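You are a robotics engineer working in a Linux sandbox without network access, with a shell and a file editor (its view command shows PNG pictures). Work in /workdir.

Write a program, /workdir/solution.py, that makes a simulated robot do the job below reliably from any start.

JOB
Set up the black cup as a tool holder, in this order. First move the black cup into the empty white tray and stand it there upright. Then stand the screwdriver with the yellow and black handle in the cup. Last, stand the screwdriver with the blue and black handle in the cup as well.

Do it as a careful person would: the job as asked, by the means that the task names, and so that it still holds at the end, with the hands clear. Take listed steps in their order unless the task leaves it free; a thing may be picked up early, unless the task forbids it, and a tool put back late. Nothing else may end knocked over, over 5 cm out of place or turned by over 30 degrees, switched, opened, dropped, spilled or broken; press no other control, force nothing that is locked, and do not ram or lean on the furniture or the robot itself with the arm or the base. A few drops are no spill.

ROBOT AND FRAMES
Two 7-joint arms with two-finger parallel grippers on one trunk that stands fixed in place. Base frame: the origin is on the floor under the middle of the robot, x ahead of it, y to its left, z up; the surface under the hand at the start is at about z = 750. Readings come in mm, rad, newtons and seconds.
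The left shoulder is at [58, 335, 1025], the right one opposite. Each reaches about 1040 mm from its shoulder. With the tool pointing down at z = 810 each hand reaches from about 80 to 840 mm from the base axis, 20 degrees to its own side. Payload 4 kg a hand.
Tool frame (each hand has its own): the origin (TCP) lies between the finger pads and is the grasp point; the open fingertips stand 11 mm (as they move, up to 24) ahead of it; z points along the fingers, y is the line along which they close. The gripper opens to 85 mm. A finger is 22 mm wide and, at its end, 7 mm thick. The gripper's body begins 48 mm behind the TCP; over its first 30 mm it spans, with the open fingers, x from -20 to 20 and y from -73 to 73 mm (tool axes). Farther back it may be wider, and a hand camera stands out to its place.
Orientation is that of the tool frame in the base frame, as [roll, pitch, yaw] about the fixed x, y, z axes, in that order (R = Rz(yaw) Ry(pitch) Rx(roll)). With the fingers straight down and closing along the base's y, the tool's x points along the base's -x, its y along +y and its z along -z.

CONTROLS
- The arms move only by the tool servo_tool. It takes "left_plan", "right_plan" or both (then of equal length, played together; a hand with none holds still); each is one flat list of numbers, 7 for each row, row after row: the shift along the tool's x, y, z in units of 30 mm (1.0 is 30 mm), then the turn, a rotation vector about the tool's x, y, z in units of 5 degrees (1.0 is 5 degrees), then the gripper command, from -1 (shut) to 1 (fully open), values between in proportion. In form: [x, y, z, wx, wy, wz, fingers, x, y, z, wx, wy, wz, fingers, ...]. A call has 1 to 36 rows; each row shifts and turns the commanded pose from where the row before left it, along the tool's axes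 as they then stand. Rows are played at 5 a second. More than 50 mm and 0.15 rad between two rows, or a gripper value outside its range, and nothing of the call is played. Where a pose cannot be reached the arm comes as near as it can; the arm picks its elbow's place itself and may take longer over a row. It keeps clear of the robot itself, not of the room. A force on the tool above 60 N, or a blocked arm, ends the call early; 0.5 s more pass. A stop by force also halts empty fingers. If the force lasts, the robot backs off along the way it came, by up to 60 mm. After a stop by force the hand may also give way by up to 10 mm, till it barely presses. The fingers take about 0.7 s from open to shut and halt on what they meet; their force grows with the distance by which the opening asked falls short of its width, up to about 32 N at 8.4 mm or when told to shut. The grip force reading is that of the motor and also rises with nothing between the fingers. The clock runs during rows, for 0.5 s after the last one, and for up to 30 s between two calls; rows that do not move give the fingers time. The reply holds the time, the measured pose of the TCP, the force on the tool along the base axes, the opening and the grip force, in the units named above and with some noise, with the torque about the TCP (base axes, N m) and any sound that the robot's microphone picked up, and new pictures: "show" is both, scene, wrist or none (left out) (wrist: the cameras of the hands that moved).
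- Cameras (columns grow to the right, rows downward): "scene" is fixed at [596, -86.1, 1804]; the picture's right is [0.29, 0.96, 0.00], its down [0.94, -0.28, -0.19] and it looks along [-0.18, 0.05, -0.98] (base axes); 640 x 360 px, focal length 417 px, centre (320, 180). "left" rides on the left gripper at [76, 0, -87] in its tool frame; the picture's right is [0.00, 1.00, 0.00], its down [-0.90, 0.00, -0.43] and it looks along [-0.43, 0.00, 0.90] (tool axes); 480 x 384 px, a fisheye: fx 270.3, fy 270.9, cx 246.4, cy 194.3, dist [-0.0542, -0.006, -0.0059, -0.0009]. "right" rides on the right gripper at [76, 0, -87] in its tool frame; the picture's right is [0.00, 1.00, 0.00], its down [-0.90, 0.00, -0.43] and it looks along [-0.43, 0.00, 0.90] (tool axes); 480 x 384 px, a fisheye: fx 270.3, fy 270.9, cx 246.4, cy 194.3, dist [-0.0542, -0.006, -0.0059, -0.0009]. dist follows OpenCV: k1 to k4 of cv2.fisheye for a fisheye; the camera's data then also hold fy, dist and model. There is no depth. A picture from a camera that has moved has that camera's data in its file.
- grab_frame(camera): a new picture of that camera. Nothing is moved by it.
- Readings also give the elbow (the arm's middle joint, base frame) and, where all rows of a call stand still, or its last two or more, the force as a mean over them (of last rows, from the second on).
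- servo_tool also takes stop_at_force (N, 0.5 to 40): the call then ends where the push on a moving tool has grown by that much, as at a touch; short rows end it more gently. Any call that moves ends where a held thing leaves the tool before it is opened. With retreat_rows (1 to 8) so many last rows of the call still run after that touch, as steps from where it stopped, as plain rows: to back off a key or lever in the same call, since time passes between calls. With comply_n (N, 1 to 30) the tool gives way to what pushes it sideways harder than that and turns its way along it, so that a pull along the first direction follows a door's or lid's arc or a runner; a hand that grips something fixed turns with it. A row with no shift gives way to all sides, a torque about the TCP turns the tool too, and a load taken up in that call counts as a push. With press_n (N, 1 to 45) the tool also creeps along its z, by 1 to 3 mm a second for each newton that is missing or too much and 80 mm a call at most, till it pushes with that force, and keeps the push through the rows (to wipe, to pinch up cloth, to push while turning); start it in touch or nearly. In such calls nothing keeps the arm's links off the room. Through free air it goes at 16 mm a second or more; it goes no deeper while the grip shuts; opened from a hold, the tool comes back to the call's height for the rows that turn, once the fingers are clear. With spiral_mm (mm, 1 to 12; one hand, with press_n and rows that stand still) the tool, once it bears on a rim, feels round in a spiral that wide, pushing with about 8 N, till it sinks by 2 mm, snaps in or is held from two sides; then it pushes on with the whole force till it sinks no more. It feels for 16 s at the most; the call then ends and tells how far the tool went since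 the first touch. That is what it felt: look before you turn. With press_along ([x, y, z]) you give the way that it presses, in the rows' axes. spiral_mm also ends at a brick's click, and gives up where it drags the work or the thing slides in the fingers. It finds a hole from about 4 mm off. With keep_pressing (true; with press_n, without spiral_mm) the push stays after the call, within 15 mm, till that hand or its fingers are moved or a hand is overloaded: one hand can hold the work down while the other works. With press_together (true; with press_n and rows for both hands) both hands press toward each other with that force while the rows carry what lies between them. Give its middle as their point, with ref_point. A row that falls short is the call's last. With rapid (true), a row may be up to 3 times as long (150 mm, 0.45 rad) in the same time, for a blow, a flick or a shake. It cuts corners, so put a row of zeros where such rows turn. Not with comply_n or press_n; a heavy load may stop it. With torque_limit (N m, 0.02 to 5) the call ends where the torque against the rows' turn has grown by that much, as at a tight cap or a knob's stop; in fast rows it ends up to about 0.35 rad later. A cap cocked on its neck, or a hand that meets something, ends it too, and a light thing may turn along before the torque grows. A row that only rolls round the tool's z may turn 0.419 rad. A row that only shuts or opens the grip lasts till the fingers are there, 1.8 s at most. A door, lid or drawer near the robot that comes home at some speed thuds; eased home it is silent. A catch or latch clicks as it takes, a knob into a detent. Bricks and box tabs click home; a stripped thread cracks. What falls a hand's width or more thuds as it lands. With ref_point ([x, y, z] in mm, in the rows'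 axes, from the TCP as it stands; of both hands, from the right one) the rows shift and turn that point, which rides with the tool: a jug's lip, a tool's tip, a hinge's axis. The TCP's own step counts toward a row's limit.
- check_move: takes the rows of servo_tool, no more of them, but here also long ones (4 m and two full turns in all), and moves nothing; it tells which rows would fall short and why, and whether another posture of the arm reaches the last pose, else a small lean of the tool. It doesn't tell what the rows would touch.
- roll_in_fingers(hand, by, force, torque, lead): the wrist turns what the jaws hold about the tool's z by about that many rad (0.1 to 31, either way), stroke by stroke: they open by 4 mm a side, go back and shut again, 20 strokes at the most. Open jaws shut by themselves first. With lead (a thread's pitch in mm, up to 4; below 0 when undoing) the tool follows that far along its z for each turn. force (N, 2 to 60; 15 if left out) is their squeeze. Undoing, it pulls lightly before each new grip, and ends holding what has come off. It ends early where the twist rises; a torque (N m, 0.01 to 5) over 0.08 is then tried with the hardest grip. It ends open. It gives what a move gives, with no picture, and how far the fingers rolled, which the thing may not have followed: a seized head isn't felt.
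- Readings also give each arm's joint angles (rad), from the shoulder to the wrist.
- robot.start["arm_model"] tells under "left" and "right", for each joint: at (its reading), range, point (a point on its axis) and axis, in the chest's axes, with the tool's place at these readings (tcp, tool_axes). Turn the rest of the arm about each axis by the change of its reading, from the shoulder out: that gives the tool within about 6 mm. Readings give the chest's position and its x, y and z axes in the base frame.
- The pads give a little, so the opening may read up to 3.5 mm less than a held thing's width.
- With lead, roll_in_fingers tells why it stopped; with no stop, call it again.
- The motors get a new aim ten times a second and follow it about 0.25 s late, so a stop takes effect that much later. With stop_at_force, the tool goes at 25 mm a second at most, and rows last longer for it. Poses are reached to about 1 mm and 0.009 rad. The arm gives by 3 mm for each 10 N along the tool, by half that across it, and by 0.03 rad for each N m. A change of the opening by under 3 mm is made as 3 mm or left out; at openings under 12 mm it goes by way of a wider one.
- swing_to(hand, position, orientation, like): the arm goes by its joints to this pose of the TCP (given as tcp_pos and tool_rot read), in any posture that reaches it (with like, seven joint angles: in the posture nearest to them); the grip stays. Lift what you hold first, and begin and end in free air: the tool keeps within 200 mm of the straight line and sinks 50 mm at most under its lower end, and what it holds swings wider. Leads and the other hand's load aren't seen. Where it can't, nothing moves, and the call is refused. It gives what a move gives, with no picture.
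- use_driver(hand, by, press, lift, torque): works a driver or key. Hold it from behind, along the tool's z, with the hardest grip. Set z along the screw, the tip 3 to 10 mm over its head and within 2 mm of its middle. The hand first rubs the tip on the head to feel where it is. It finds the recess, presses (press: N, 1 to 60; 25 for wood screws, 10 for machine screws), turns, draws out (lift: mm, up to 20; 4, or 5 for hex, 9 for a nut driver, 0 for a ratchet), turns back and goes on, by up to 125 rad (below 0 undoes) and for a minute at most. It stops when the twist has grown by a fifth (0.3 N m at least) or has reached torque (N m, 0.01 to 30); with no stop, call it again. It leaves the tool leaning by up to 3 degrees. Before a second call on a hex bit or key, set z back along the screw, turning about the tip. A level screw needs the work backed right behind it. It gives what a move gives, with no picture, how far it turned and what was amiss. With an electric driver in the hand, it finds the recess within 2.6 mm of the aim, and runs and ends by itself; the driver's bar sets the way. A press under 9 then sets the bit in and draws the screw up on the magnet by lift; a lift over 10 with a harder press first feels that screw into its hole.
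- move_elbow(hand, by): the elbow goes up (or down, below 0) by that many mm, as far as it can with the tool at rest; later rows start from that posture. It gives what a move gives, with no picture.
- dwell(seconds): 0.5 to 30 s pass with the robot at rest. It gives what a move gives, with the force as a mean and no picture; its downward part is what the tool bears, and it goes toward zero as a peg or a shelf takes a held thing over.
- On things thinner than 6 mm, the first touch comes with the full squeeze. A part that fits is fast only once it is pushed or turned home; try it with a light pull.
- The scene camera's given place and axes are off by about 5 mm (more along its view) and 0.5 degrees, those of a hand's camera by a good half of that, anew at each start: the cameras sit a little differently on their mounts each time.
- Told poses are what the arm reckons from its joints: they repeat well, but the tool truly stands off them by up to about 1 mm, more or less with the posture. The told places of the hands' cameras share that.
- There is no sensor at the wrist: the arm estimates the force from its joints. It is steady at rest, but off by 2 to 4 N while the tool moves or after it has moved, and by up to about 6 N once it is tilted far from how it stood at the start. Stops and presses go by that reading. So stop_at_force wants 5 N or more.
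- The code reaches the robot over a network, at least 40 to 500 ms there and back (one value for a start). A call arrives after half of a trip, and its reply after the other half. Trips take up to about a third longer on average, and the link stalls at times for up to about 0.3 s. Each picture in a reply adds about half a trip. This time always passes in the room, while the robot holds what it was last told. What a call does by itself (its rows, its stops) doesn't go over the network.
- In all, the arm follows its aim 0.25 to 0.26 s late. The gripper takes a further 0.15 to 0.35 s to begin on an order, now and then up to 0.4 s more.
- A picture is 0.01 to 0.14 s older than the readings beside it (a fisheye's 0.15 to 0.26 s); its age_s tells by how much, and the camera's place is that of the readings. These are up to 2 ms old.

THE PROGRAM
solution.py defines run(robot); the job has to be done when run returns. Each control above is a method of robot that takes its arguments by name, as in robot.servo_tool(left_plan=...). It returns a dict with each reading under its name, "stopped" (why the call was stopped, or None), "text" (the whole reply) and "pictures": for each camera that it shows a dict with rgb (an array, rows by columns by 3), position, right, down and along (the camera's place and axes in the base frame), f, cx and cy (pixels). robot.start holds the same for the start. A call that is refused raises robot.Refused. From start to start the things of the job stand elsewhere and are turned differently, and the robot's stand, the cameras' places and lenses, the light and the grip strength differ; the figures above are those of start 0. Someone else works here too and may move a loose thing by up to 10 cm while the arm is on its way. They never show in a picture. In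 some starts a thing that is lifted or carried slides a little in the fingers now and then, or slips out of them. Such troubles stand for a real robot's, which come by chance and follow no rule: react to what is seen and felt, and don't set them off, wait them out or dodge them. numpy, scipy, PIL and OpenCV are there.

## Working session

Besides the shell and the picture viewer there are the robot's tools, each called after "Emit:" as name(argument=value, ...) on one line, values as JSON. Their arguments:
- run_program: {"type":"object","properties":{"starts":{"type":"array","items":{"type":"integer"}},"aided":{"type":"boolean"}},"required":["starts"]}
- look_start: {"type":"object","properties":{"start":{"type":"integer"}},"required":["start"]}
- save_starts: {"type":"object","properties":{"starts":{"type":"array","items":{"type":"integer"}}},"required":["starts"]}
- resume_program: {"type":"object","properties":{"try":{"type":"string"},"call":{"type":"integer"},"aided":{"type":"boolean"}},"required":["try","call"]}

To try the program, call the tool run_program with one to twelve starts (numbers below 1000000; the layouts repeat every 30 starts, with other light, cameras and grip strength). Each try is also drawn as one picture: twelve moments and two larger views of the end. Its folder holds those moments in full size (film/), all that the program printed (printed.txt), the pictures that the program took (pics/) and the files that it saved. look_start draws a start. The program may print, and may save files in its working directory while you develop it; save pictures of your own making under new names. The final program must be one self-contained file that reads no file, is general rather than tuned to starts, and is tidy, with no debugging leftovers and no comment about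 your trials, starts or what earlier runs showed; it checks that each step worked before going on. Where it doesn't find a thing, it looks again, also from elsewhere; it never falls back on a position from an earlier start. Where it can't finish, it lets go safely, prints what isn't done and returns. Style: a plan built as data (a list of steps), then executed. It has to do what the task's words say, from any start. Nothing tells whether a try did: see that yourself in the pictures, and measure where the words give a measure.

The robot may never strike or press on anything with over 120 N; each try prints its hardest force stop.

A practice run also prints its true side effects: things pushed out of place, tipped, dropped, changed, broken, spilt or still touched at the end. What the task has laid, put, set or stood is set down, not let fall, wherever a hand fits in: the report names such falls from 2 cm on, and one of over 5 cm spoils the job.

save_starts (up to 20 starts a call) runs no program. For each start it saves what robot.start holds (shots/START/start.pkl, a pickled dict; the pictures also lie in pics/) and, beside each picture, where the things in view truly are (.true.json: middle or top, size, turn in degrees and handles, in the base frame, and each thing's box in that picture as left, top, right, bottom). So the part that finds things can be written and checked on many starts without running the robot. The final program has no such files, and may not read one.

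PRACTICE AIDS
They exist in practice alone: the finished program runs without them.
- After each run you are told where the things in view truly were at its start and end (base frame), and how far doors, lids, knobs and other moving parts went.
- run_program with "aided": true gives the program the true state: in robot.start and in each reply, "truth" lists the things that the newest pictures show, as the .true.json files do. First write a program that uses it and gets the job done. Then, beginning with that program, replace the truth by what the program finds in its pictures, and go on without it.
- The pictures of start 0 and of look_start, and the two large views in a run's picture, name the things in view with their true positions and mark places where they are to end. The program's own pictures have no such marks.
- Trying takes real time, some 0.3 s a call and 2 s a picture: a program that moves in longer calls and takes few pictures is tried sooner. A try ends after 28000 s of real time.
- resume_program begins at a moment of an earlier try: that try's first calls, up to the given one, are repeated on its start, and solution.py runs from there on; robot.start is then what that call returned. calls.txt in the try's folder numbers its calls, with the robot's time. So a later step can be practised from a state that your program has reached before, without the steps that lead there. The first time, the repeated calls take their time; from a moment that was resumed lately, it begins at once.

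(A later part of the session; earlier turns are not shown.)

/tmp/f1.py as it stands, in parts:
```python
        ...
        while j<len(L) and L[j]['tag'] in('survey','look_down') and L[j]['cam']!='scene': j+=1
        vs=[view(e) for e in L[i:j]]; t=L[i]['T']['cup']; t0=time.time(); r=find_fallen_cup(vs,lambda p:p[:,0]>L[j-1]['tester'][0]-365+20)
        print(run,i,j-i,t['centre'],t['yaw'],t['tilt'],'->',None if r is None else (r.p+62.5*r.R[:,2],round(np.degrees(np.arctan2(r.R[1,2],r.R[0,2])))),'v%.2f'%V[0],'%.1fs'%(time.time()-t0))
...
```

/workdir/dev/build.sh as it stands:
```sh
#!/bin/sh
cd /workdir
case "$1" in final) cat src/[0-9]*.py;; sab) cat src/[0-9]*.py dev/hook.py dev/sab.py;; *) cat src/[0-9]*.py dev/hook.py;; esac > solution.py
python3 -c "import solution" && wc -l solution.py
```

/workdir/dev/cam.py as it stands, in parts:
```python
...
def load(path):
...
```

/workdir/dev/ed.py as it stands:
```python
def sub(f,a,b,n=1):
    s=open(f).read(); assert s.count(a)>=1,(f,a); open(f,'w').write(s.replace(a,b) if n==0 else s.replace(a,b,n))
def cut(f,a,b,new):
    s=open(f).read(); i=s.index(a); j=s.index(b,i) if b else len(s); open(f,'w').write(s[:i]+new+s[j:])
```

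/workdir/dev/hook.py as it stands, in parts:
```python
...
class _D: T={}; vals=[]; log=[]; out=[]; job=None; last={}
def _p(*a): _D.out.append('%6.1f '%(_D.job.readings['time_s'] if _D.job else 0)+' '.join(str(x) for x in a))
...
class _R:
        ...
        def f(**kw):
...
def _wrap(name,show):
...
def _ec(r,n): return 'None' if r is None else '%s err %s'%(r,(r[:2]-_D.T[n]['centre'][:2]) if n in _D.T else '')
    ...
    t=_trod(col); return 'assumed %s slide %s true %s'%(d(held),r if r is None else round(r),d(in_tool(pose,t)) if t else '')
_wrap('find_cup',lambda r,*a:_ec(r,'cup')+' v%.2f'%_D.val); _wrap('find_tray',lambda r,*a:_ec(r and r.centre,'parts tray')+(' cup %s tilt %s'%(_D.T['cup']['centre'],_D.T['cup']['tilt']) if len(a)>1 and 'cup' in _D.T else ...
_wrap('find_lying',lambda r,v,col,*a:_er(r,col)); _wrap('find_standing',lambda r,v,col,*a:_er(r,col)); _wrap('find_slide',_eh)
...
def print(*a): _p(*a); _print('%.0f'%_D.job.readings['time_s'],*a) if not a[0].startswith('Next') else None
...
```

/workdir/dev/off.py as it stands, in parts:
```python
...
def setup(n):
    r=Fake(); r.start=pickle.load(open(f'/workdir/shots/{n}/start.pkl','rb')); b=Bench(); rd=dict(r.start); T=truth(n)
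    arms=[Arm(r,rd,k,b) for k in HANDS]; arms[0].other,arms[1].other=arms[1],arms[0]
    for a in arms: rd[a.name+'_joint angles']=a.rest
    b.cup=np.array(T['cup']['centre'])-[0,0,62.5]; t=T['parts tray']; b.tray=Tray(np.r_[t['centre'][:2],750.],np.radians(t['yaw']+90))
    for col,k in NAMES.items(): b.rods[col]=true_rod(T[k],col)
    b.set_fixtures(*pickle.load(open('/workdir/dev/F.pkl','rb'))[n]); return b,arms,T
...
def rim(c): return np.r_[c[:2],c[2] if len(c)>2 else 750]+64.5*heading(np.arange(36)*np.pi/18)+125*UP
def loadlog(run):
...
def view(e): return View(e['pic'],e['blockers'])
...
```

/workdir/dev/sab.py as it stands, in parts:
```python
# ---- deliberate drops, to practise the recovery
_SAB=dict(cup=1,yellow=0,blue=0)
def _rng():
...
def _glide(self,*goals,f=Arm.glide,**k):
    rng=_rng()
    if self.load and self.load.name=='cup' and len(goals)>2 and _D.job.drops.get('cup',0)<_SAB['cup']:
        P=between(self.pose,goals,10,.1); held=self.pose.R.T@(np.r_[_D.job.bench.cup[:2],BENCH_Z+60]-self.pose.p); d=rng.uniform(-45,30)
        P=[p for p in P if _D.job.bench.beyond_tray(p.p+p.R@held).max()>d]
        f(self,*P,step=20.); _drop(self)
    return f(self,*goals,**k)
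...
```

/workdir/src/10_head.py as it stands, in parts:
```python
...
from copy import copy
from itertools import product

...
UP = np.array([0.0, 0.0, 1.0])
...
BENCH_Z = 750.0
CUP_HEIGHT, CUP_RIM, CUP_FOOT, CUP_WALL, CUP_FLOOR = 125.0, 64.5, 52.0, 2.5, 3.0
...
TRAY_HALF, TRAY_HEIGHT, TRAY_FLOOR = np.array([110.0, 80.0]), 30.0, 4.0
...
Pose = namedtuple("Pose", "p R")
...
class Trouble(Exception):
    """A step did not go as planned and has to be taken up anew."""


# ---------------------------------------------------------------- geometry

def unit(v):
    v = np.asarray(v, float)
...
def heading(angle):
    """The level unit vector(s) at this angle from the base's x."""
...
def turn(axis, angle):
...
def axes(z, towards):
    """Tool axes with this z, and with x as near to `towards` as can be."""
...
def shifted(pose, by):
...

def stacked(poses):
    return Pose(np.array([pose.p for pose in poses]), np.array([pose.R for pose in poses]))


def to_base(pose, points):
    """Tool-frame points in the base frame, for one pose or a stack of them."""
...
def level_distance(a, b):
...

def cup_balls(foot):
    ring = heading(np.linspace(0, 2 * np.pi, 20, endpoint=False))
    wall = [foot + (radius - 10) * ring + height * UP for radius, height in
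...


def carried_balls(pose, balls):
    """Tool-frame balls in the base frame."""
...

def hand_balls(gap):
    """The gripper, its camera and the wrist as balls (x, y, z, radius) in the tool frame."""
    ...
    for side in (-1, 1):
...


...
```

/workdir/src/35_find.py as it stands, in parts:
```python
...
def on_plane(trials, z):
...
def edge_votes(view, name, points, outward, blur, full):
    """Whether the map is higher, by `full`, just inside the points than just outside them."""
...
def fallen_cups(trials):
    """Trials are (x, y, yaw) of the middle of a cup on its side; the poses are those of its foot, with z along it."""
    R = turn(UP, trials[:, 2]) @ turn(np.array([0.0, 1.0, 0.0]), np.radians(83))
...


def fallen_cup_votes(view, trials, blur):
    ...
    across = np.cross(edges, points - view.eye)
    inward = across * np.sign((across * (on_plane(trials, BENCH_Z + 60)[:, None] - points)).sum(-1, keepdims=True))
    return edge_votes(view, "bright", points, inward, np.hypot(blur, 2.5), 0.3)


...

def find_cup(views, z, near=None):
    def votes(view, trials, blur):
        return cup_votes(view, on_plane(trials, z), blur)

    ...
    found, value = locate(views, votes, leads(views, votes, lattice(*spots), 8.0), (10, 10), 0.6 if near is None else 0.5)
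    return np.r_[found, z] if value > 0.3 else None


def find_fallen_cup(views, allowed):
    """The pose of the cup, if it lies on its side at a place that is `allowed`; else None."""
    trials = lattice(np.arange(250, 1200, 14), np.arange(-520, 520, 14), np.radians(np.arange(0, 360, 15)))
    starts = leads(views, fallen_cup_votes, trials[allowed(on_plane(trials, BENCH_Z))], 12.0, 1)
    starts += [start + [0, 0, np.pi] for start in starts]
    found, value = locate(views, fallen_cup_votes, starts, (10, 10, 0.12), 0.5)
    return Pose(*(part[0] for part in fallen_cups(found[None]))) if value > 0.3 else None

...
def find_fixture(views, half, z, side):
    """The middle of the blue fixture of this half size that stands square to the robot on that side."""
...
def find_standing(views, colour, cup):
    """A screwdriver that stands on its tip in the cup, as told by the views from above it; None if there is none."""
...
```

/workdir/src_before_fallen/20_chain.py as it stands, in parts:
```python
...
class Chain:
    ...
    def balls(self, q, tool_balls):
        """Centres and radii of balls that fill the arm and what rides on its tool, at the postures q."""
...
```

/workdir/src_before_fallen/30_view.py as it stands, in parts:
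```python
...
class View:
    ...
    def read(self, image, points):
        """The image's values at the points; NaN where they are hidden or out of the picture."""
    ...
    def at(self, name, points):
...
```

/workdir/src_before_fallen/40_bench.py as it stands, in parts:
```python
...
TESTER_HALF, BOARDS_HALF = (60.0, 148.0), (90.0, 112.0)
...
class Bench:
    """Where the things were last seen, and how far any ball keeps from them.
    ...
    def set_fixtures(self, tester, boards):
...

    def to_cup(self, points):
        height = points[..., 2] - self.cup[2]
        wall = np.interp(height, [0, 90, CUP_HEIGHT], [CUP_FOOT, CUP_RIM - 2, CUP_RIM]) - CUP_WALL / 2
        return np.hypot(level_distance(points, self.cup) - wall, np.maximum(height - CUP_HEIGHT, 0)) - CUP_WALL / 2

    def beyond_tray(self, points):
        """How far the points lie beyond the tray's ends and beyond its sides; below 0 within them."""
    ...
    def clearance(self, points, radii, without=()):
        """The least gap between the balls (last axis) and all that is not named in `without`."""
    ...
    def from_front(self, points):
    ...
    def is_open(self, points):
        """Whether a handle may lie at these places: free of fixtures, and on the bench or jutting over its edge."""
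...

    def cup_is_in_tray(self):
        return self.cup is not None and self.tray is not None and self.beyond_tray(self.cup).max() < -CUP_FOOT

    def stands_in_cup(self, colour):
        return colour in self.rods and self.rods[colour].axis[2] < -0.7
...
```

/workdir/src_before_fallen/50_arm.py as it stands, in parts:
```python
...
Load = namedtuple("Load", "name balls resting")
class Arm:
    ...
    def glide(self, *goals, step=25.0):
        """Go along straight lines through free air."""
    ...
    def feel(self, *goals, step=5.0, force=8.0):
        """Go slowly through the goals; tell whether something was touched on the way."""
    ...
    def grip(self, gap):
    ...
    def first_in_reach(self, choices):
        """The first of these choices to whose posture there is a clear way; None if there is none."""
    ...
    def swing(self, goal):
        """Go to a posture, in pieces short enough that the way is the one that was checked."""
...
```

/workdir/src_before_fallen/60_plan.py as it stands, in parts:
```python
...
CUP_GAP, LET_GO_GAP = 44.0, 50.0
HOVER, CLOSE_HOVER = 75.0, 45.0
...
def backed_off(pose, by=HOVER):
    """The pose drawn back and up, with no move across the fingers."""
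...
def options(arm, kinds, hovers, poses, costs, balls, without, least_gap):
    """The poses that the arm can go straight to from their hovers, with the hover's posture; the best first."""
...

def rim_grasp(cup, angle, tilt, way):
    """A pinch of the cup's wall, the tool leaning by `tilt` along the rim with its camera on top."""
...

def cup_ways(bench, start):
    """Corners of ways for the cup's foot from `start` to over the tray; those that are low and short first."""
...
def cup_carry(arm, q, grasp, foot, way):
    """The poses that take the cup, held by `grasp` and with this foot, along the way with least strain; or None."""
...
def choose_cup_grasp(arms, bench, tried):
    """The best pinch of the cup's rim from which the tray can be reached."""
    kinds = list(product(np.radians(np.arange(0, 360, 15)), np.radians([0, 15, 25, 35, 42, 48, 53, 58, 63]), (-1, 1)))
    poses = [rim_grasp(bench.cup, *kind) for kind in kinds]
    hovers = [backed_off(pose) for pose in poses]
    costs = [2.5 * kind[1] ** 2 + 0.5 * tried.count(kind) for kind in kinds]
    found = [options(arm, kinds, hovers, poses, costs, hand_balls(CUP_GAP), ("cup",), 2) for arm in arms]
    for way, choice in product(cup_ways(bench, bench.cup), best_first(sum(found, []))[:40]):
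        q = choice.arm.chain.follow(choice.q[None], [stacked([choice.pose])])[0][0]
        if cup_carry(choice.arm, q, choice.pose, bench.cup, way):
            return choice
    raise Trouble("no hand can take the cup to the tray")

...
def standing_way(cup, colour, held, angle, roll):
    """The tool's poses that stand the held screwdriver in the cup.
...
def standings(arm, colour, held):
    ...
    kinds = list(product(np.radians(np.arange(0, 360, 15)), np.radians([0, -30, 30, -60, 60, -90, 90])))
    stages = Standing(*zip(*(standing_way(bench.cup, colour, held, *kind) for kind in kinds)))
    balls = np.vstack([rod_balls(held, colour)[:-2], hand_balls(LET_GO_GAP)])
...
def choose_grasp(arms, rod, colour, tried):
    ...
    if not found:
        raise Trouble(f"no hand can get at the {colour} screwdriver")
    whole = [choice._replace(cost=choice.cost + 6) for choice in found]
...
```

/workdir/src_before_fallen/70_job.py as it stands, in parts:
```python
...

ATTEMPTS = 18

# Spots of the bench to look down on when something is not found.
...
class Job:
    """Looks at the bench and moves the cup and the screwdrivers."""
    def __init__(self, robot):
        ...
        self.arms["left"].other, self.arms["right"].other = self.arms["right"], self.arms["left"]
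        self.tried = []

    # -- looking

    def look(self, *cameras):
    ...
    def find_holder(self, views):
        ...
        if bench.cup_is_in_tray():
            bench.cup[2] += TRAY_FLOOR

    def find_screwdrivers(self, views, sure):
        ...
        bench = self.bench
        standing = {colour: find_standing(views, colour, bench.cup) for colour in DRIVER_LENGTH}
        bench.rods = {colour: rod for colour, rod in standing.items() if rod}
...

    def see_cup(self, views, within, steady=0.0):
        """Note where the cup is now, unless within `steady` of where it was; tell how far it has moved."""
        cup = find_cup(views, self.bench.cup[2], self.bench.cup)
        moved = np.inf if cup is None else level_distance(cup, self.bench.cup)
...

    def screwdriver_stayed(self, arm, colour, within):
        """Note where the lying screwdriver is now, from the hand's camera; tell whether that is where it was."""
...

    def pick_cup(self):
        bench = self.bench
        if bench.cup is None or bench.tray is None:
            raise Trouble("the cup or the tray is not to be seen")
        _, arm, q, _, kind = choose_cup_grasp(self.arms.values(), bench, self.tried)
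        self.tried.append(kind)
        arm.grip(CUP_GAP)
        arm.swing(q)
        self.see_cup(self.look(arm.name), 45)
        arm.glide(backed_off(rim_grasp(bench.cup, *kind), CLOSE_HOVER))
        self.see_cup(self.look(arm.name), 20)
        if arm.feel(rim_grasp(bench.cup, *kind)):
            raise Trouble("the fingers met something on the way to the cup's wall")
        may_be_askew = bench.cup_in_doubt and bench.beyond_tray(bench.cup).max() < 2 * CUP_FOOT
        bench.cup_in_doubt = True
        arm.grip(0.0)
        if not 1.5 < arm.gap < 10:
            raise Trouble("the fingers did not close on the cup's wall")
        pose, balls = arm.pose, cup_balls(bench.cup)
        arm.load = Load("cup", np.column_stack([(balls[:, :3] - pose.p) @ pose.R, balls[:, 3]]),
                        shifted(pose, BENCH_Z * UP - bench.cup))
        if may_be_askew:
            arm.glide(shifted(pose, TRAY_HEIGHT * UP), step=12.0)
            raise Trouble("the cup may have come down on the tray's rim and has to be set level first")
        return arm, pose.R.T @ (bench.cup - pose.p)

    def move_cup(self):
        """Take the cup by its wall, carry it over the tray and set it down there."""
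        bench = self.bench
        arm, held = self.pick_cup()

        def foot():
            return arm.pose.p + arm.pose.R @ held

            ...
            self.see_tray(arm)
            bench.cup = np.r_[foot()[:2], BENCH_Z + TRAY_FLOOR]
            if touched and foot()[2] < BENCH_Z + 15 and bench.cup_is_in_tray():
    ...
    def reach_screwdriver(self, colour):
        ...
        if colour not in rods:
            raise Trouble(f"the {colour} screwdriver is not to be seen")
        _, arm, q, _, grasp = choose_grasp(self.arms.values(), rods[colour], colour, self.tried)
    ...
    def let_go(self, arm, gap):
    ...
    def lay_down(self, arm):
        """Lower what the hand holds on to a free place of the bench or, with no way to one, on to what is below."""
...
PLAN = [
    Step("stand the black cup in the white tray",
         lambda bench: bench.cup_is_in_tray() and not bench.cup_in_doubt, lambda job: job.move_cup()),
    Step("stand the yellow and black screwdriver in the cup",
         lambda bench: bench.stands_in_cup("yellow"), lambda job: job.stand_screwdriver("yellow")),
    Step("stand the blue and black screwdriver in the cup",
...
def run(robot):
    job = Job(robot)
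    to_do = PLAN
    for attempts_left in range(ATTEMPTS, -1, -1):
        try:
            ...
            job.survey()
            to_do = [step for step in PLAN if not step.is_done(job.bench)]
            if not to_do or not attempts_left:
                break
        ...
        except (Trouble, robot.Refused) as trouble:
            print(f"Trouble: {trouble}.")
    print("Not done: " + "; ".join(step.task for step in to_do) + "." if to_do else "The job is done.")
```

View /tmp/v.png

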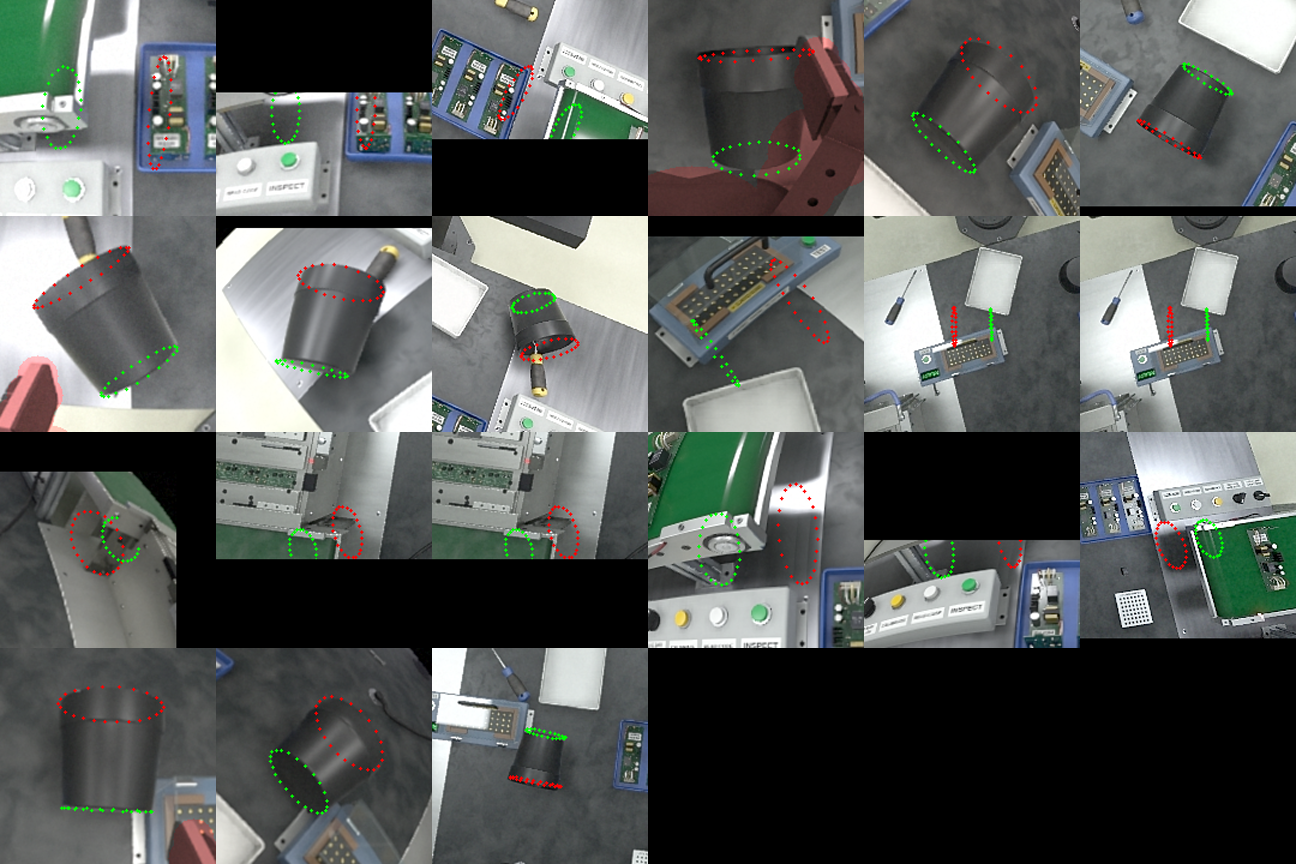

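```bash
cd /workdir/src && python3 - <<'E'
import sys; sys.path.insert(0,'../dev')
from ed import sub,cut
sub('35_find.py','''    inward = across * np.sign((across * (on_plane(trials, BENCH_Z + 60)[:, None] - points)).sum(-1, keepdims=True))
    return edge_votes(view, "bright", points, inward, np.hypot(blur, 2.5), 0.3)
''','''    inward = unit(across * (across * (on_plane(trials, BENCH_Z + 60)[:, None] - points)).sum(-1, keepdims=True))
    dark = np.clip((view.grey + 0.1 - view.at("bright", points + (5 + blur) * inward)) / 0.3, 0, 1)
    return dark * edge_votes(view, "bright", points, inward, np.hypot(blur, 2.5), 0.3)
''')
sub('35_find.py',"trials[allowed(on_plane(trials, BENCH_Z))], 12.0, 1)","trials[allowed(on_plane(trials, BENCH_Z))], 12.0)")
E
cd .. && python3 - <<'E'
s=open('/tmp/f1.py').read()
s=s.replace("r=find_fallen_cup(vs,lambda p:p[:,0]>L[j-1]['tester'][0]-365+20)","b=Bench(); b.set_fixtures(find_fixture(vs, TESTER_HALF, BENCH_Z + 35, -1), find_fixture(vs, BOARDS_HALF, BENCH_Z + 18, 1)); r=find_fallen_cup(vs,lambda p:b.is_open(p)&(b.from_front(p)>0))")
open('/tmp/f1.py','w').write(s)
E
OMP_NUM_THREADS=1 python3 /tmp/f1.py 020_start61 020_start35 019_start61 020_start47 017_start70 018_start78 019_start70
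```

```text
020_start61 6 9 [1022.0, -223.0, 810.0] -169.0 83 -> (array([1020.2, -221.9,  810. ]), -71) v0.66 14.7s
020_start35 6 9 [707.0, -78.0, 810.0] 98.0 83 -> (array([704.4, -77.2, 810. ]), 3) v0.74 15.0s
019_start61 96 9 [483.0, 394.0, 809.0] 110.0 83 -> (array([483.6, 394.4, 810. ]), 31) v0.63 15.3s
020_start47 113 4 [624.0, 229.0, 813.0] 1.0 180 -> (array([1184.9, -117.2,  810. ]), 37) v0.51 4.7s
017_start70 99 8 [360.0, -979.0, 60.0] -77.0 83 -> (array([1202.8, -129.1,  810. ]), 126) v0.47 13.7s
018_start78 44 8 [649.0, 96.0, 816.0] -105.0 80 -> (array([649. ,  97.6, 810. ]), 149) v0.75 11.7s
019_start70 6 9 [860.0, -54.0, 810.0] 90.0 83 -> (array([861.7, -52.9, 810. ]), -4) v0.72 15.7s
```

View /tmp/v.png

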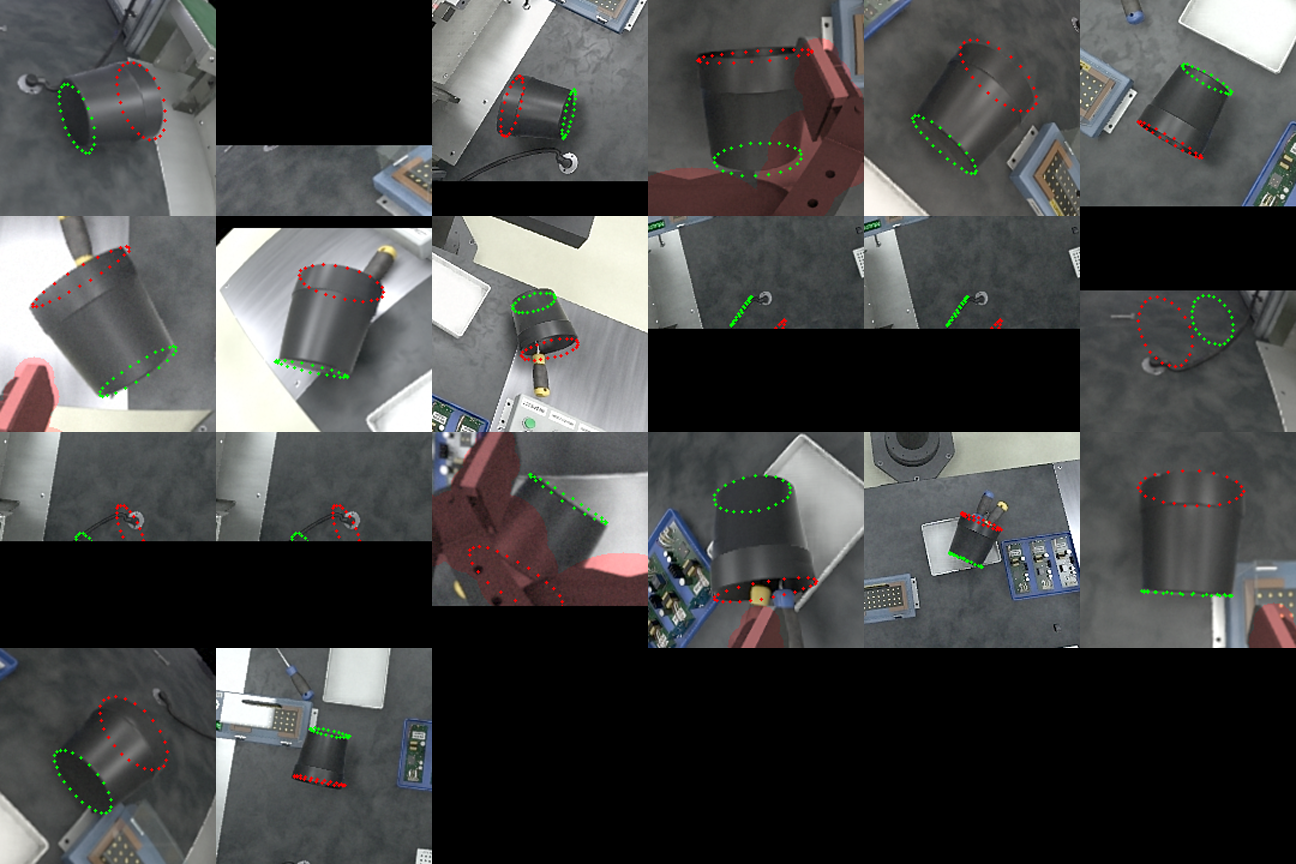

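```bash
cd /workdir/src && python3 - <<'E'
import sys; sys.path.insert(0,'../dev')
from ed import sub,cut
# head
sub('10_head.py',"from itertools import product","from itertools import dropwhile, product")
sub('10_head.py',"def stacked(poses):",'''def relative(pose, frame):
    """The pose as it is in another frame."""
    return Pose(frame.R.T @ (pose.p - frame.p), frame.R.T @ pose.R)


def stacked(poses):''')
cut('10_head.py',"def cup_balls(","def hand_balls(",'''def carried_balls(frame, balls):
    """Balls that are given in this frame, in the base frame."""
    return np.column_stack([to_base(frame, balls[:, :3]), balls[:, 3]])


def cup_balls(cup):
    """Balls round the cup, whose pose is that of the middle of its foot, with z toward its mouth."""
    ring = heading(np.linspace(0, 2 * np.pi, 20, endpoint=False))
    wall = [(radius - 10) * ring + height * UP for radius, height in
            ((CUP_FOOT, 8), (CUP_FOOT + 3, 35), (CUP_FOOT + 6, 62), (CUP_RIM - 1, 90), (CUP_RIM, CUP_HEIGHT - 8))]
    core = [(0, 0, height, 50) for height in (50, 75)]
    return carried_balls(cup, np.vstack([np.pad(np.vstack(wall), ((0, 0), (0, 1)), constant_values=12.0), core]))


def standing_cup(foot):
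    return Pose(foot, np.eye(3))


''')
# find
sub('35_find.py',"    return np.r_[found, z] if value > 0.3 else None","    return standing_cup(np.r_[found, z]) if value > 0.3 else None")
sub('35_find.py',"def find_cup(views, z, near=None):\n",'def find_cup(views, z, near=None):\n    """The pose of the cup, if it stands upright at this height; else None."""\n')
sub('35_find.py',"np.arange(250, 1200, 14)","np.arange(250, 1130, 14)")
sub('35_find.py',"fallen_cups(found[None]))) if value > 0.3","fallen_cups(found[None]))) if value > 0.55")
sub('35_find.py','''"""Trials are (x, y, yaw) of the middle of a cup on its side; the poses are those of its foot, with z along it."""''','''"""Trials are (x, y, yaw) of the middle of a cup that lies on its side."""''')
# bench
cut('40_bench.py',"    def to_cup(","    def beyond_tray(",'''    def to_cup(self, points):
        x, y, height = np.moveaxis((points - self.cup.p) @ self.cup.R, -1, 0)
        wall = np.interp(height, [0, 90, CUP_HEIGHT], [CUP_FOOT, CUP_RIM - 2, CUP_RIM]) - CUP_WALL / 2
        return np.hypot(np.hypot(x, y) - wall, height - np.clip(height, 0, CUP_HEIGHT)) - CUP_WALL / 2

''')
cut('40_bench.py',"    def cup_is_in_tray(","    def stands_in_cup(",'''    def cup_stands(self):
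        return self.cup is not None and self.cup.R[2, 2] > 0.9

    def cup_is_in_tray(self):
        return self.cup_stands() and self.tray is not None and self.beyond_tray(self.cup.p).max() < -CUP_FOOT

    def cup_is_level(self):
        """Whether the cup stands, and cannot have come down on the tray's rim."""
        return self.cup_stands() and (not self.cup_in_doubt or self.beyond_tray(self.cup.p).max() > 2 * CUP_FOOT)

''')
# plan
cut('60_plan.py',"def rim_grasp(","def cup_ways(",'''def rim_grasp(cup, kind, short=0.0):
    """A pinch of the cup's wall, or the pose this far short of it; the tool leans along the rim, camera uppermost."""
    angle, tilt, way = kind
    out, along = heading(angle), way * heading(angle + np.pi / 2)
    depth = min(6.0, 15 * np.cos(tilt) - 13.5 * np.sin(tilt) - 3)
    p = (CUP_RIM - 2.5) * out - 11 * np.sin(tilt) * along + (CUP_HEIGHT - depth) * UP
    pose = backed_off(Pose(p, axes(np.sin(tilt) * along - np.cos(tilt) * UP, along)), short)
    return Pose(cup.p + cup.R @ pose.p, cup.R @ pose.R)


''')
sub('60_plan.py','''"""The best pinch of the cup's rim from which the tray can be reached."""''','''"""The best pinch of the cup's rim; of a cup that stands, one from which the tray can be reached."""''')
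sub('60_plan.py','''    poses = [rim_grasp(bench.cup, *kind) for kind in kinds]
    hovers = [backed_off(pose) for pose in poses]
''','''    hovers, poses = ([rim_grasp(bench.cup, kind, short) for kind in kinds] for short in (HOVER, 0.0))
''')
sub('60_plan.py',"product(cup_ways(bench, bench.cup),","product(cup_ways(bench, bench.cup.p),")
sub('60_plan.py',"if cup_carry(choice.arm, q, choice.pose, bench.cup, way):","if not bench.cup_is_level() or cup_carry(choice.arm, q, choice.pose, bench.cup.p, way):")
sub('60_plan.py',"of a cup that stands, one","of a cup that stands level, one")
sub('60_plan.py',"standing_way(bench.cup, ","standing_way(bench.cup.p, ")
# job
sub('70_job.py',"ATTEMPTS = 18\n","ATTEMPTS, VAIN_SEARCHES = 18, 5\n")
sub('70_job.py',"        self.tried = []\n","        self.tried = []\n        self.vain_searches = 0\n")
sub('70_job.py',"bench.cup[2] += TRAY_FLOOR","bench.cup = shifted(bench.cup, TRAY_FLOOR * UP)")
sub('70_job.py',"find_standing(views, colour, bench.cup)","find_standing(views, colour, bench.cup.p)")
cut('70_job.py',"                    return\n\n    def see_cup","    def screwdriver_stayed",'''                    return
        if bench.cup is None and bench.tester is not None:
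            bench.cup = find_fallen_cup(views, lambda points: bench.is_open(points) & (bench.from_front(points) > 0))

    def missing(self, what):
        self.vain_searches += 1
        return Trouble(f"the {what} is not to be seen")

    def see_cup(self, views, within, steady=0.0):
        """Note where the cup is now, unless within `steady` of where it was; tell how far it has moved."""
        before = self.bench.cup.p
        if self.bench.cup_stands():
            cup = find_cup(views, before[2], before)
        else:
            cup = find_fallen_cup(views, lambda points: level_distance(points, before) < 130)
        moved = np.inf if cup is None else level_distance(cup.p, before)
        if moved > within:
            raise Trouble("the cup is not where it was")
        if moved > steady:
            self.bench.cup = cup
        return moved

''')
cut('70_job.py',"    def pick_cup(","        def foot():",'''    def pick_cup(self):
        """Pinch the cup's wall; tell the arm, and where the cup's foot is in its tool frame."""
        bench = self.bench
        _, arm, q, _, kind = choose_cup_grasp(self.arms.values(), bench, self.tried)
        self.tried.append(kind)
        arm.grip(CUP_GAP)
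        arm.swing(q)
        self.see_cup(self.look(arm.name), 45)
        arm.glide(rim_grasp(bench.cup, kind, CLOSE_HOVER))
        self.see_cup(self.look(arm.name), 20)
        if arm.feel(rim_grasp(bench.cup, kind)):
            raise Trouble("the fingers met something on the way to the cup's wall")
        bench.cup_in_doubt = True
        arm.grip(0.0)
        if not 1.5 < arm.gap < 10:
            raise Trouble("the fingers did not close on the cup's wall")
        held = relative(bench.cup, arm.pose)
        arm.load = Load("cup", cup_balls(held), shifted(relative(arm.pose, bench.cup), BENCH_Z * UP))
        return arm, held.p

    def move_cup(self):
        """Take the cup by its wall, carry it over the tray and set it down there."""
        bench = self.bench
        if bench.cup is None or bench.tray is None:
            raise self.missing("cup" if bench.cup is None else "tray")
        is_level = bench.cup_is_level()
        arm, held = self.pick_cup()
        if not is_level:
            self.lay_down(arm)
            self.let_go(arm, CUP_GAP)
            raise Trouble("the cup had fallen and was first set upright on the bench")

''')
sub('70_job.py',"bench.cup = np.r_[foot()[:2], BENCH_Z + TRAY_FLOOR]","bench.cup = standing_cup(np.r_[foot()[:2], BENCH_Z + TRAY_FLOOR])")
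sub('70_job.py','raise Trouble(f"the {colour} screwdriver is not to be seen")','raise self.missing(f"{colour} screwdriver")')
sub('70_job.py',"standing_way(bench.cup, ","standing_way(bench.cup.p, ")
sub('70_job.py',"to_do = [step for step in PLAN if not step.is_done(job.bench)]","to_do = list(dropwhile(lambda step: step.is_done(job.bench), PLAN))")
sub('70_job.py',"if not to_do or not attempts_left:","if not to_do or not attempts_left or job.vain_searches >= VAIN_SEARCHES:")
sub('../dev/hook.py',"_ec(r,'cup')+' v%.2f'%_D.val);","_ec(r and r.p,'cup')+' v%.2f'%_D.val); _wrap('find_fallen_cup',lambda r,*a:_ec(r and r.p+62.5*r.R[:,2],'cup')+' v%.2f'%_D.val+(' yaw %.0f'%np.degrees(np.arctan2(r.R[1,2],r.R[0,2])) if r else ''));")
sub('../dev/sab.py',"bench.cup[:2]","bench.cup.p[:2]")
sub('../dev/off.py',"b.cup=np.array(T['cup']['centre'])-[0,0,62.5];","b.cup=standing_cup(np.array(T['cup']['centre'])-[0,0,62.5]);")
E
cd .. && grep -n "bench.cup\b[^._]\|self.cup\b[^._]" src/*.py | cut -c1-170; dev/build.sh; grep -c "not to be seen" runs/*/log.txt | grep -v ":0"; grep -n "SABOTAGE cup" runs/019_start70/log.txt runs/020_start35/log.txt; sed -n 22,34p runs/020_start35/calls.txt;  sed -n 18,34p runs/019_start70/calls.txt
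```

```text
src/40_bench.py:29:        self.cup = None
src/40_bench.py:63:        if self.cup is not None:
src/40_bench.py:84:        return self.cup is not None and self.cup.R[2, 2] > 0.9
src/60_plan.py:126:    hovers, poses = ([rim_grasp(bench.cup, kind, short) for kind in kinds] for short in (HOVER, 0.0))
src/70_job.py:45:        bench.cup = find_cup(views, BENCH_Z)
src/70_job.py:46:        bench.tray = find_tray(views if bench.cup is None else [view.without(cup_balls(bench.cup)) for view in views])
src/70_job.py:48:            bench.cup = shifted(bench.cup, TRAY_FLOOR * UP)
src/70_job.py:55:        views = [view.without(np.vstack([cup_balls(bench.cup), bench.rod_balls()])) for view in views]
src/70_job.py:72:            if bench.cup is not None and bench.tray is not None:
src/70_job.py:76:        if bench.cup is None and bench.tester is not None:
src/70_job.py:77:            bench.cup = find_fallen_cup(views, lambda points: bench.is_open(points) & (bench.from_front(points) > 0))
src/70_job.py:94:            self.bench.cup = cup
src/70_job.py:118:        arm.glide(rim_grasp(bench.cup, kind, CLOSE_HOVER))
src/70_job.py:120:        if arm.feel(rim_grasp(bench.cup, kind)):
src/70_job.py:126:        held = relative(bench.cup, arm.pose)
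src/70_job.py:127:        arm.load = Load("cup", cup_balls(held), shifted(relative(arm.pose, bench.cup), BENCH_Z * UP))
src/70_job.py:133:        if bench.cup is None or bench.tray is None:
src/70_job.py:134:            raise self.missing("cup" if bench.cup is None else "tray")
src/70_job.py:159:            bench.cup = standing_cup(np.r_[foot()[:2], BENCH_Z + TRAY_FLOOR])
1530 solution.py
runs/017_start62/log.txt:14
runs/017_start70/log.txt:1
runs/018_start60/log.txt:5
runs/018_start78/log.txt:13
runs/019_start61/log.txt:7
runs/019_start70/log.txt:17
runs/019_start82/log.txt:15
runs/020_start35/log.txt:17
runs/020_start47/log.txt:4
runs/020_start61/log.txt:17
runs/019_start70/log.txt:19:  83.8    SABOTAGE cup [752.2  70.4 942.1]
runs/020_start35/log.txt:19:  73.3    SABOTAGE cup [560.4 -37.2 928.4]
22 67.1 s servo_tool
23 68.9 s servo_tool
24 73.3 s servo_tool
25 75.2 s servo_tool
26 77.0 s servo_tool
27 79.3 s servo_tool
28 80.2 s swing_to
29 83.1 s swing_to
30 85.9 s swing_to
31 87.6 s servo_tool
32 87.7 s grab_frame
33 88.0 s grab_frame
34 88.2 s grab_frame
18 71.7 s grab_frame
19 74.7 s servo_tool
20 76.5 s servo_tool
21 78.4 s servo_tool
22 83.8 s servo_tool
23 85.8 s servo_tool
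24 87.6 s servo_tool
25 89.8 s servo_tool
26 93.4 s swing_to
27 97.0 s swing_to
28 98.8 s servo_tool
29 99.6 s swing_to
30 99.7 s grab_frame
31 99.9 s grab_frame
32 100.2 s grab_frame
33 105.9 s swing_to
34 109.7 s swing_to
```

Emit:
resume_program(try="020_start35", call=31, aided=true)

```text
start 35: the program ran to its end; ended at 2466 s after 547 calls; force stops 0; side effects: black cup tipped; picture: runs/022_start35/film.png
truly, at the start (base frame, mm): cup middle [737.0, -115.0, 813.0], turned 124.0 degrees; parts tray middle [492.0, -88.0, 765.0], turned -177.0 degrees; cross screwdriver middle [546.0, 330.0, 765.0], turned 82.0 degrees; flat screwdriver middle [554.0, -350.0, 765.0], turned -127.0 degrees; power board middle [716.0, 132.0, 781.0], turned -90.0 degrees; power board middle [716.0, 205.0, 781.0], turned -92.0 degrees; plug-in relay middle [734.0, 194.0, 771.0], turned -92.0 degrees; board tray middle [716.0, 205.0, 761.0], turned -90.0 degrees; power board middle [716.0, 278.0, 781.0], turned -89.0 degrees
truly, at the end (base frame, mm): cup middle [707.0, -78.0, 810.0], turned 98.0 degrees; parts tray middle [492.0, -88.0, 765.0], turned -177.0 degrees; cross screwdriver middle [546.0, 330.0, 765.0], turned 82.0 degrees; flat screwdriver middle [554.0, -350.0, 765.0], turned -127.0 degrees
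truly, parts that move: inspect button slides from 0 (shut) to 3 (open) mm: -0 at the start, -0 to -0 on the way, -0 at the end; tester hood turns from 0 (shut) to 92 (open) degrees: -0 at the start, -0 to -0 on the way, -0 at the end; test button slides from 0 (shut) to 3 (open) mm: -0 at the start, -0 to -0 on the way, -0 at the end; tool drawer slides from 0 (shut) to 380 (open) mm: 0 at the start, 0 to 0 on the way, 0 at the end; read code button slides from 0 (shut) to 3 (open) mm: -0 at the start, -0 to -0 on the way, -0 at the end; calibrate button slides from 0 (shut) to 3 (open) mm: -0 at the start, -0 to -0 on the way, -0 at the end; blue bar lamp switch turns from -35 (shut) to 35 (open) degrees: 35 at the start, 35 to 35 on the way, 35 at the end; ring light dial turns from -100 (shut) to 100 (open) degrees: 100 at the start, 100 to 100 on the way, 100 at the end
188 Trouble: no hand can take the cup to the tray.
307 Trouble: no hand can take the cup to the tray.
426 Trouble: no hand can take the cup to the tray.
552 Trouble: no hand can take the cup to the tray.
682 Trouble: no hand can take the cup to the tray.
812 Trouble: no hand can take the cup to the tray.
937 Trouble: no hand can take the cup to the tray.
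1066 Trouble: no hand can take the cup to the tray.
1196 Trouble: no hand can take the cup to the tray.
1324 Trouble: no hand can take the cup to the tray.
1448 Trouble: no hand can take the cup to the tray.
1571 Trouble: no hand can take the cup to the tray.
1701 Trouble: no hand can take the cup to the tray.
1832 Trouble: no hand can take the cup to the tray.
1959 Trouble: no hand can take the cup to the tray.
2078 Trouble: no hand can take the cup to the tray.
2199 Trouble: no hand can take the cup to the tray.
2331 Trouble: no hand can take the cup to the tray.
2466 Not done: stand the black cup in the white tray; stand the yellow and black screwdriver in the cup; stand the blue and black screwdriver in the cup.
```

Emit:
resume_program(try="019_start70", call=29, aided=true)

```text
start 70: the program ran to its end; ended at 2677 s after 547 calls; force stops 0; side effects: black cup tipped; black cup was dropped, not set down; picture: runs/023_start70/film.png
truly, at the start (base frame, mm): cup middle [991.0, 29.0, 813.0], turned 57.0 degrees; parts tray middle [600.0, 2.0, 765.0], turned -90.0 degrees; cross screwdriver middle [474.0, 311.0, 765.0], turned -93.0 degrees; flat screwdriver middle [626.0, -184.0, 765.0], turned -138.0 degrees
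truly, at the end (base frame, mm): cup middle [860.0, -54.0, 810.0], turned 90.0 degrees; parts tray middle [600.0, 2.0, 765.0], turned -90.0 degrees; cross screwdriver middle [474.0, 311.0, 765.0], turned -93.0 degrees; flat screwdriver middle [626.0, -184.0, 765.0], turned -138.0 degrees
truly, parts that move: tester hood turns from 0 (shut) to 92 (open) degrees: -0 at the start, -0 to -0 on the way, -0 at the end; test button slides from 0 (shut) to 3 (open) mm: -0 at the start, -0 to -0 on the way, -0 at the end; inspect button slides from 0 (shut) to 3 (open) mm: -0 at the start, -0 to -0 on the way, -0 at the end; read code button slides from 0 (shut) to 3 (open) mm: -0 at the start, -0 to -0 on the way, -0 at the end; calibrate button slides from 0 (shut) to 3 (open) mm: -0 at the start, -0 to -0 on the way, -0 at the end; tool drawer slides from 0 (shut) to 380 (open) mm: 0 at the start, 0 to 0 on the way, 0 at the end; blue bar lamp switch turns from -35 (shut) to 35 (open) degrees: 35 at the start, 35 to 35 on the way, 35 at the end; ring light dial turns from -100 (shut) to 100 (open) degrees: 100 at the start, 100 to 100 on the way, 100 at the end
206 Trouble: no hand can take the cup to the tray.
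341 Trouble: no hand can take the cup to the tray.
468 Trouble: no hand can take the cup to the tray.
595 Trouble: no hand can take the cup to the tray.
731 Trouble: no hand can take the cup to the tray.
860 Trouble: no hand can take the cup to the tray.
992 Trouble: no hand can take the cup to the tray.
1126 Trouble: no hand can take the cup to the tray.
1265 Trouble: no hand can take the cup to the tray.
1408 Trouble: no hand can take the cup to the tray.
1556 Trouble: no hand can take the cup to the tray.
1696 Trouble: no hand can take the cup to the tray.
1841 Trouble: no hand can take the cup to the tray.
1981 Trouble: no hand can take the cup to the tray.
2120 Trouble: no hand can take the cup to the tray.
2267 Trouble: no hand can take the cup to the tray.
2402 Trouble: no hand can take the cup to the tray.
2546 Trouble: no hand can take the cup to the tray.
2677 Not done: stand the black cup in the white tray; stand the yellow and black screwdriver in the cup; stand the blue and black screwdriver in the cup.
```

```bash
cd /workdir && ls shots | head -40 | tr '\n' ' ' && cat > /tmp/f2.py <<'E'
exec(open('/workdir/dev/off.py').read())
rng=np.random.default_rng(int(sys.argv[1])); res=[]
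for n in range(int(sys.argv[1]),30,2):
    b,arms,T=setup(n); c0=b.cup.p.copy()
    k=0
    while k<4:
        yaw=rng.uniform(-np.pi,np.pi); m=c0+rng.uniform(0,.7)*(b.tray.centre-c0)+110*heading(yaw)
        cup=Pose(*(p[0] for p in fallen_cups(np.r_[m[:2],yaw][None]))); balls=cup_balls(cup)
        if b.clearance(balls[:,:3],balls[:,3],('top','cup'))<0: continue
        k+=1; b.cup=cup
        try: c=choose_cup_grasp(arms,b,[]); r='%s %s'%(c.arm.name,np.degrees(c.kind[:2]))
        except Trouble: r=None
        res.append((m[0],np.degrees(yaw),r is not None))
res=np.array(res); print(res[:,2].mean())
for lo in range(0,180,30): s=(np.abs(res[:,1])>=lo)&(np.abs(res[:,1])<lo+30); print(lo,[(int(x),int(o)) for x,_,o in sorted(res[s].tolist())])
E
(OMP_NUM_THREADS=1 timeout 560 python3 /tmp/f2.py 0 > /tmp/o0 2>&1 & OMP_NUM_THREADS=1 timeout 560 python3 /tmp/f2.py 1 > /tmp/o1 2>&1; wait); cat /tmp/o0 /tmp/o1
```

```text
0 1 10 11 12 13 14 15 16 17 18 19 2 20 21 22 23 24 25 26 27 28 29 3 30 31 32 33 34 35 36 37 38 39 4 5 6 7 8 9 0.38333333333333336
0 [(655, 0), (717, 0), (726, 0), (758, 0), (787, 0), (797, 0), (797, 0), (809, 0), (826, 0), (839, 0), (855, 0), (863, 0), (916, 0), (939, 0), (951, 0), (959, 0), (967, 0), (989, 0), (1056, 0)]
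30 [(635, 1), (775, 0), (802, 0), (803, 0), (809, 0), (823, 0), (863, 0), (907, 0), (909, 0), (929, 0), (931, 0), (934, 0), (938, 0), (944, 0), (1066, 0), (1075, 0)]
60 [(615, 1), (662, 1), (673, 1), (766, 1), (835, 1), (975, 0), (1007, 0)]
90 [(614, 1), (624, 1), (648, 1), (667, 1), (698, 1), (855, 1), (867, 0)]
120 [(627, 1), (673, 1), (675, 1), (693, 1), (755, 1), (841, 1), (842, 1), (857, 1)]
150 [(732, 1), (756, 1), (807, 1)]
0.35
0 [(611, 1), (652, 0), (670, 0), (688, 0), (717, 0), (762, 0), (763, 0), (766, 0), (784, 0), (900, 0), (902, 0), (904, 0), (952, 0), (966, 0), (969, 0), (985, 0), (993, 0), (1016, 0), (1086, 0)]
30 [(600, 1), (633, 1), (660, 1), (663, 1), (729, 1), (750, 0), (772, 0), (784, 0), (792, 0), (861, 0), (862, 0), (892, 0), (894, 0), (909, 0), (925, 0), (975, 0), (977, 0), (1023, 0), (1063, 0)]
60 [(687, 1), (700, 0), (708, 1), (781, 0), (813, 1), (835, 0), (864, 1), (883, 0), (893, 1), (911, 0), (924, 0), (991, 1)]
90 [(652, 1), (781, 0), (824, 1), (916, 1)]
120 [(589, 1), (720, 1)]
150 [(585, 1), (638, 1), (644, 1), (755, 1)]
```

```bash
cd /workdir/src && python3 - <<'E'
import sys; sys.path.insert(0,'../dev')
from ed import sub,cut
sub('10_head.py','''has to be taken up anew."""
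''','''has to be taken up anew."""


class Stuck(Trouble):
    """A step could not be begun: a thing does not show or is out of reach."""
''')
sub('60_plan.py','raise Trouble("no hand can take the cup','raise Stuck("no hand can take the cup')
sub('60_plan.py','raise Trouble(f"no hand can get at','raise Stuck(f"no hand can get at')
cut('70_job.py',"    def missing(","    def see_cup(","")
sub('70_job.py',"        self.vain_searches = 0\n","")
sub('70_job.py','raise self.missing("cup" if bench.cup is None else "tray")','''raise Stuck(f"the {'cup' if bench.cup is None else 'tray'} is not to be seen")''')
sub('70_job.py','raise self.missing(f"{colour} screwdriver")','raise Stuck(f"the {colour} screwdriver is not to be seen")')
sub('70_job.py',"ATTEMPTS, VAIN_SEARCHES = 18, 5","ATTEMPTS, MOST_TIMES_STUCK = 18, 5")
sub('70_job.py',"job.vain_searches >= VAIN_SEARCHES","times_stuck == MOST_TIMES_STUCK")
sub('70_job.py',"    to_do = PLAN\n","    to_do, times_stuck = PLAN, 0\n")
sub('70_job.py','''            print(f"Trouble: {trouble}.")
''','''            print(f"Trouble: {trouble}.")
            times_stuck += isinstance(trouble, Stuck)
''')
E
cd .. && dev/build.sh && python3 - <<'E'
exec(open('/workdir/dev/off.py').read())
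for r,i in(('019_start61',96),('018_start78',44)): print(loadlog(r)[i]['call'])
E
grep -n "TRUTH" runs/019_start61/log.txt | tail -8
```

```text
1530 solution.py
314
154
206: 887.1    TRUTH cross screwdriver [609.0, 297.0, 781.0] yaw -144.0 tilt 31
208: 887.1    TRUTH cup [513.0, 341.0, 810.0] yaw 115.0 tilt 83
209: 887.1    TRUTH cross screwdriver [560.0, 360.0, 770.0] yaw -155.0 tilt 60
210: 887.1    TRUTH cup [493.0, 379.0, 809.0] yaw 114.0 tilt 83
211: 887.1    TRUTH cross screwdriver [543.0, 410.0, 769.0] yaw -170.0 tilt 111
214: 887.1    TRUTH cup [482.0, 395.0, 810.0] yaw 109.0 tilt 83
215: 887.1    TRUTH cross screwdriver [547.0, 424.0, 759.0] yaw -159.0 tilt 157
219: 903.9    TRUTH flat screwdriver [536.0, -243.0, 765.0] yaw 90.0 tilt 22
```

```bash
cd /workdir && cat >> dev/sab.py <<'E'
# ---- deliberately lay the cup on its side
def _pick(self,f=Job.pick_cup):
    arm,held=f(self); rng=_rng(); b=self.bench
    if _SAB.get('topple') and not self.drops.get('topple'):
        self.drops['topple']=1; arm.glide(shifted(arm.pose,80*UP),step=12.0); on=shifted(arm.load.resting,-BENCH_Z*UP); poses=[]
        while len(poses)<400:
            c=Pose(*(p[0] for p in fallen_cups(np.array([[rng.uniform(480,850),rng.uniform(-300,300),rng.uniform(-np.pi,np.pi)]]))))
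            c=Pose(c.p,c.R@turn(UP,rng.uniform(-np.pi,np.pi))); bl=cup_balls(c)
            if b.clearance(bl[:,:3],bl[:,3],('top','cup'))>10 and b.from_front(c.p)>150 and b.beyond_tray(c.p).max()>0: poses.append((Pose(c.p+c.R@on.p,c.R@on.R),c))
        o=options(arm,[c for _,c in poses],[shifted(p,80*UP) for p,_ in poses],[p for p,_ in poses],rng.uniform(0,3,400),hand_balls(CUP_GAP),('cup',),15)
        ch=arm.first_in_reach(o); arm.swing(ch.q); arm.feel(shifted(ch.pose,-8*UP),force=6.0); _p('   SABOTAGE topple',ch.kind.p,ch.kind.R[:,2]); arm.load=None; arm.grip(CUP_GAP)
        arm.glide(shifted(arm.pose,60*ch.kind.R[:,2])); arm.glide(shifted(arm.pose,100*UP)); arm.is_down=False; b.cup=ch.kind; raise Trouble('sabotage')
    return arm,held
Job.pick_cup=_pick
E
sed -i 's/_SAB=dict(cup=1,yellow=0,blue=0)/_SAB=dict(cup=0,yellow=0,blue=0,topple=1)/' dev/sab.py && dev/build.sh sab
```

```text
1570 solution.py
```

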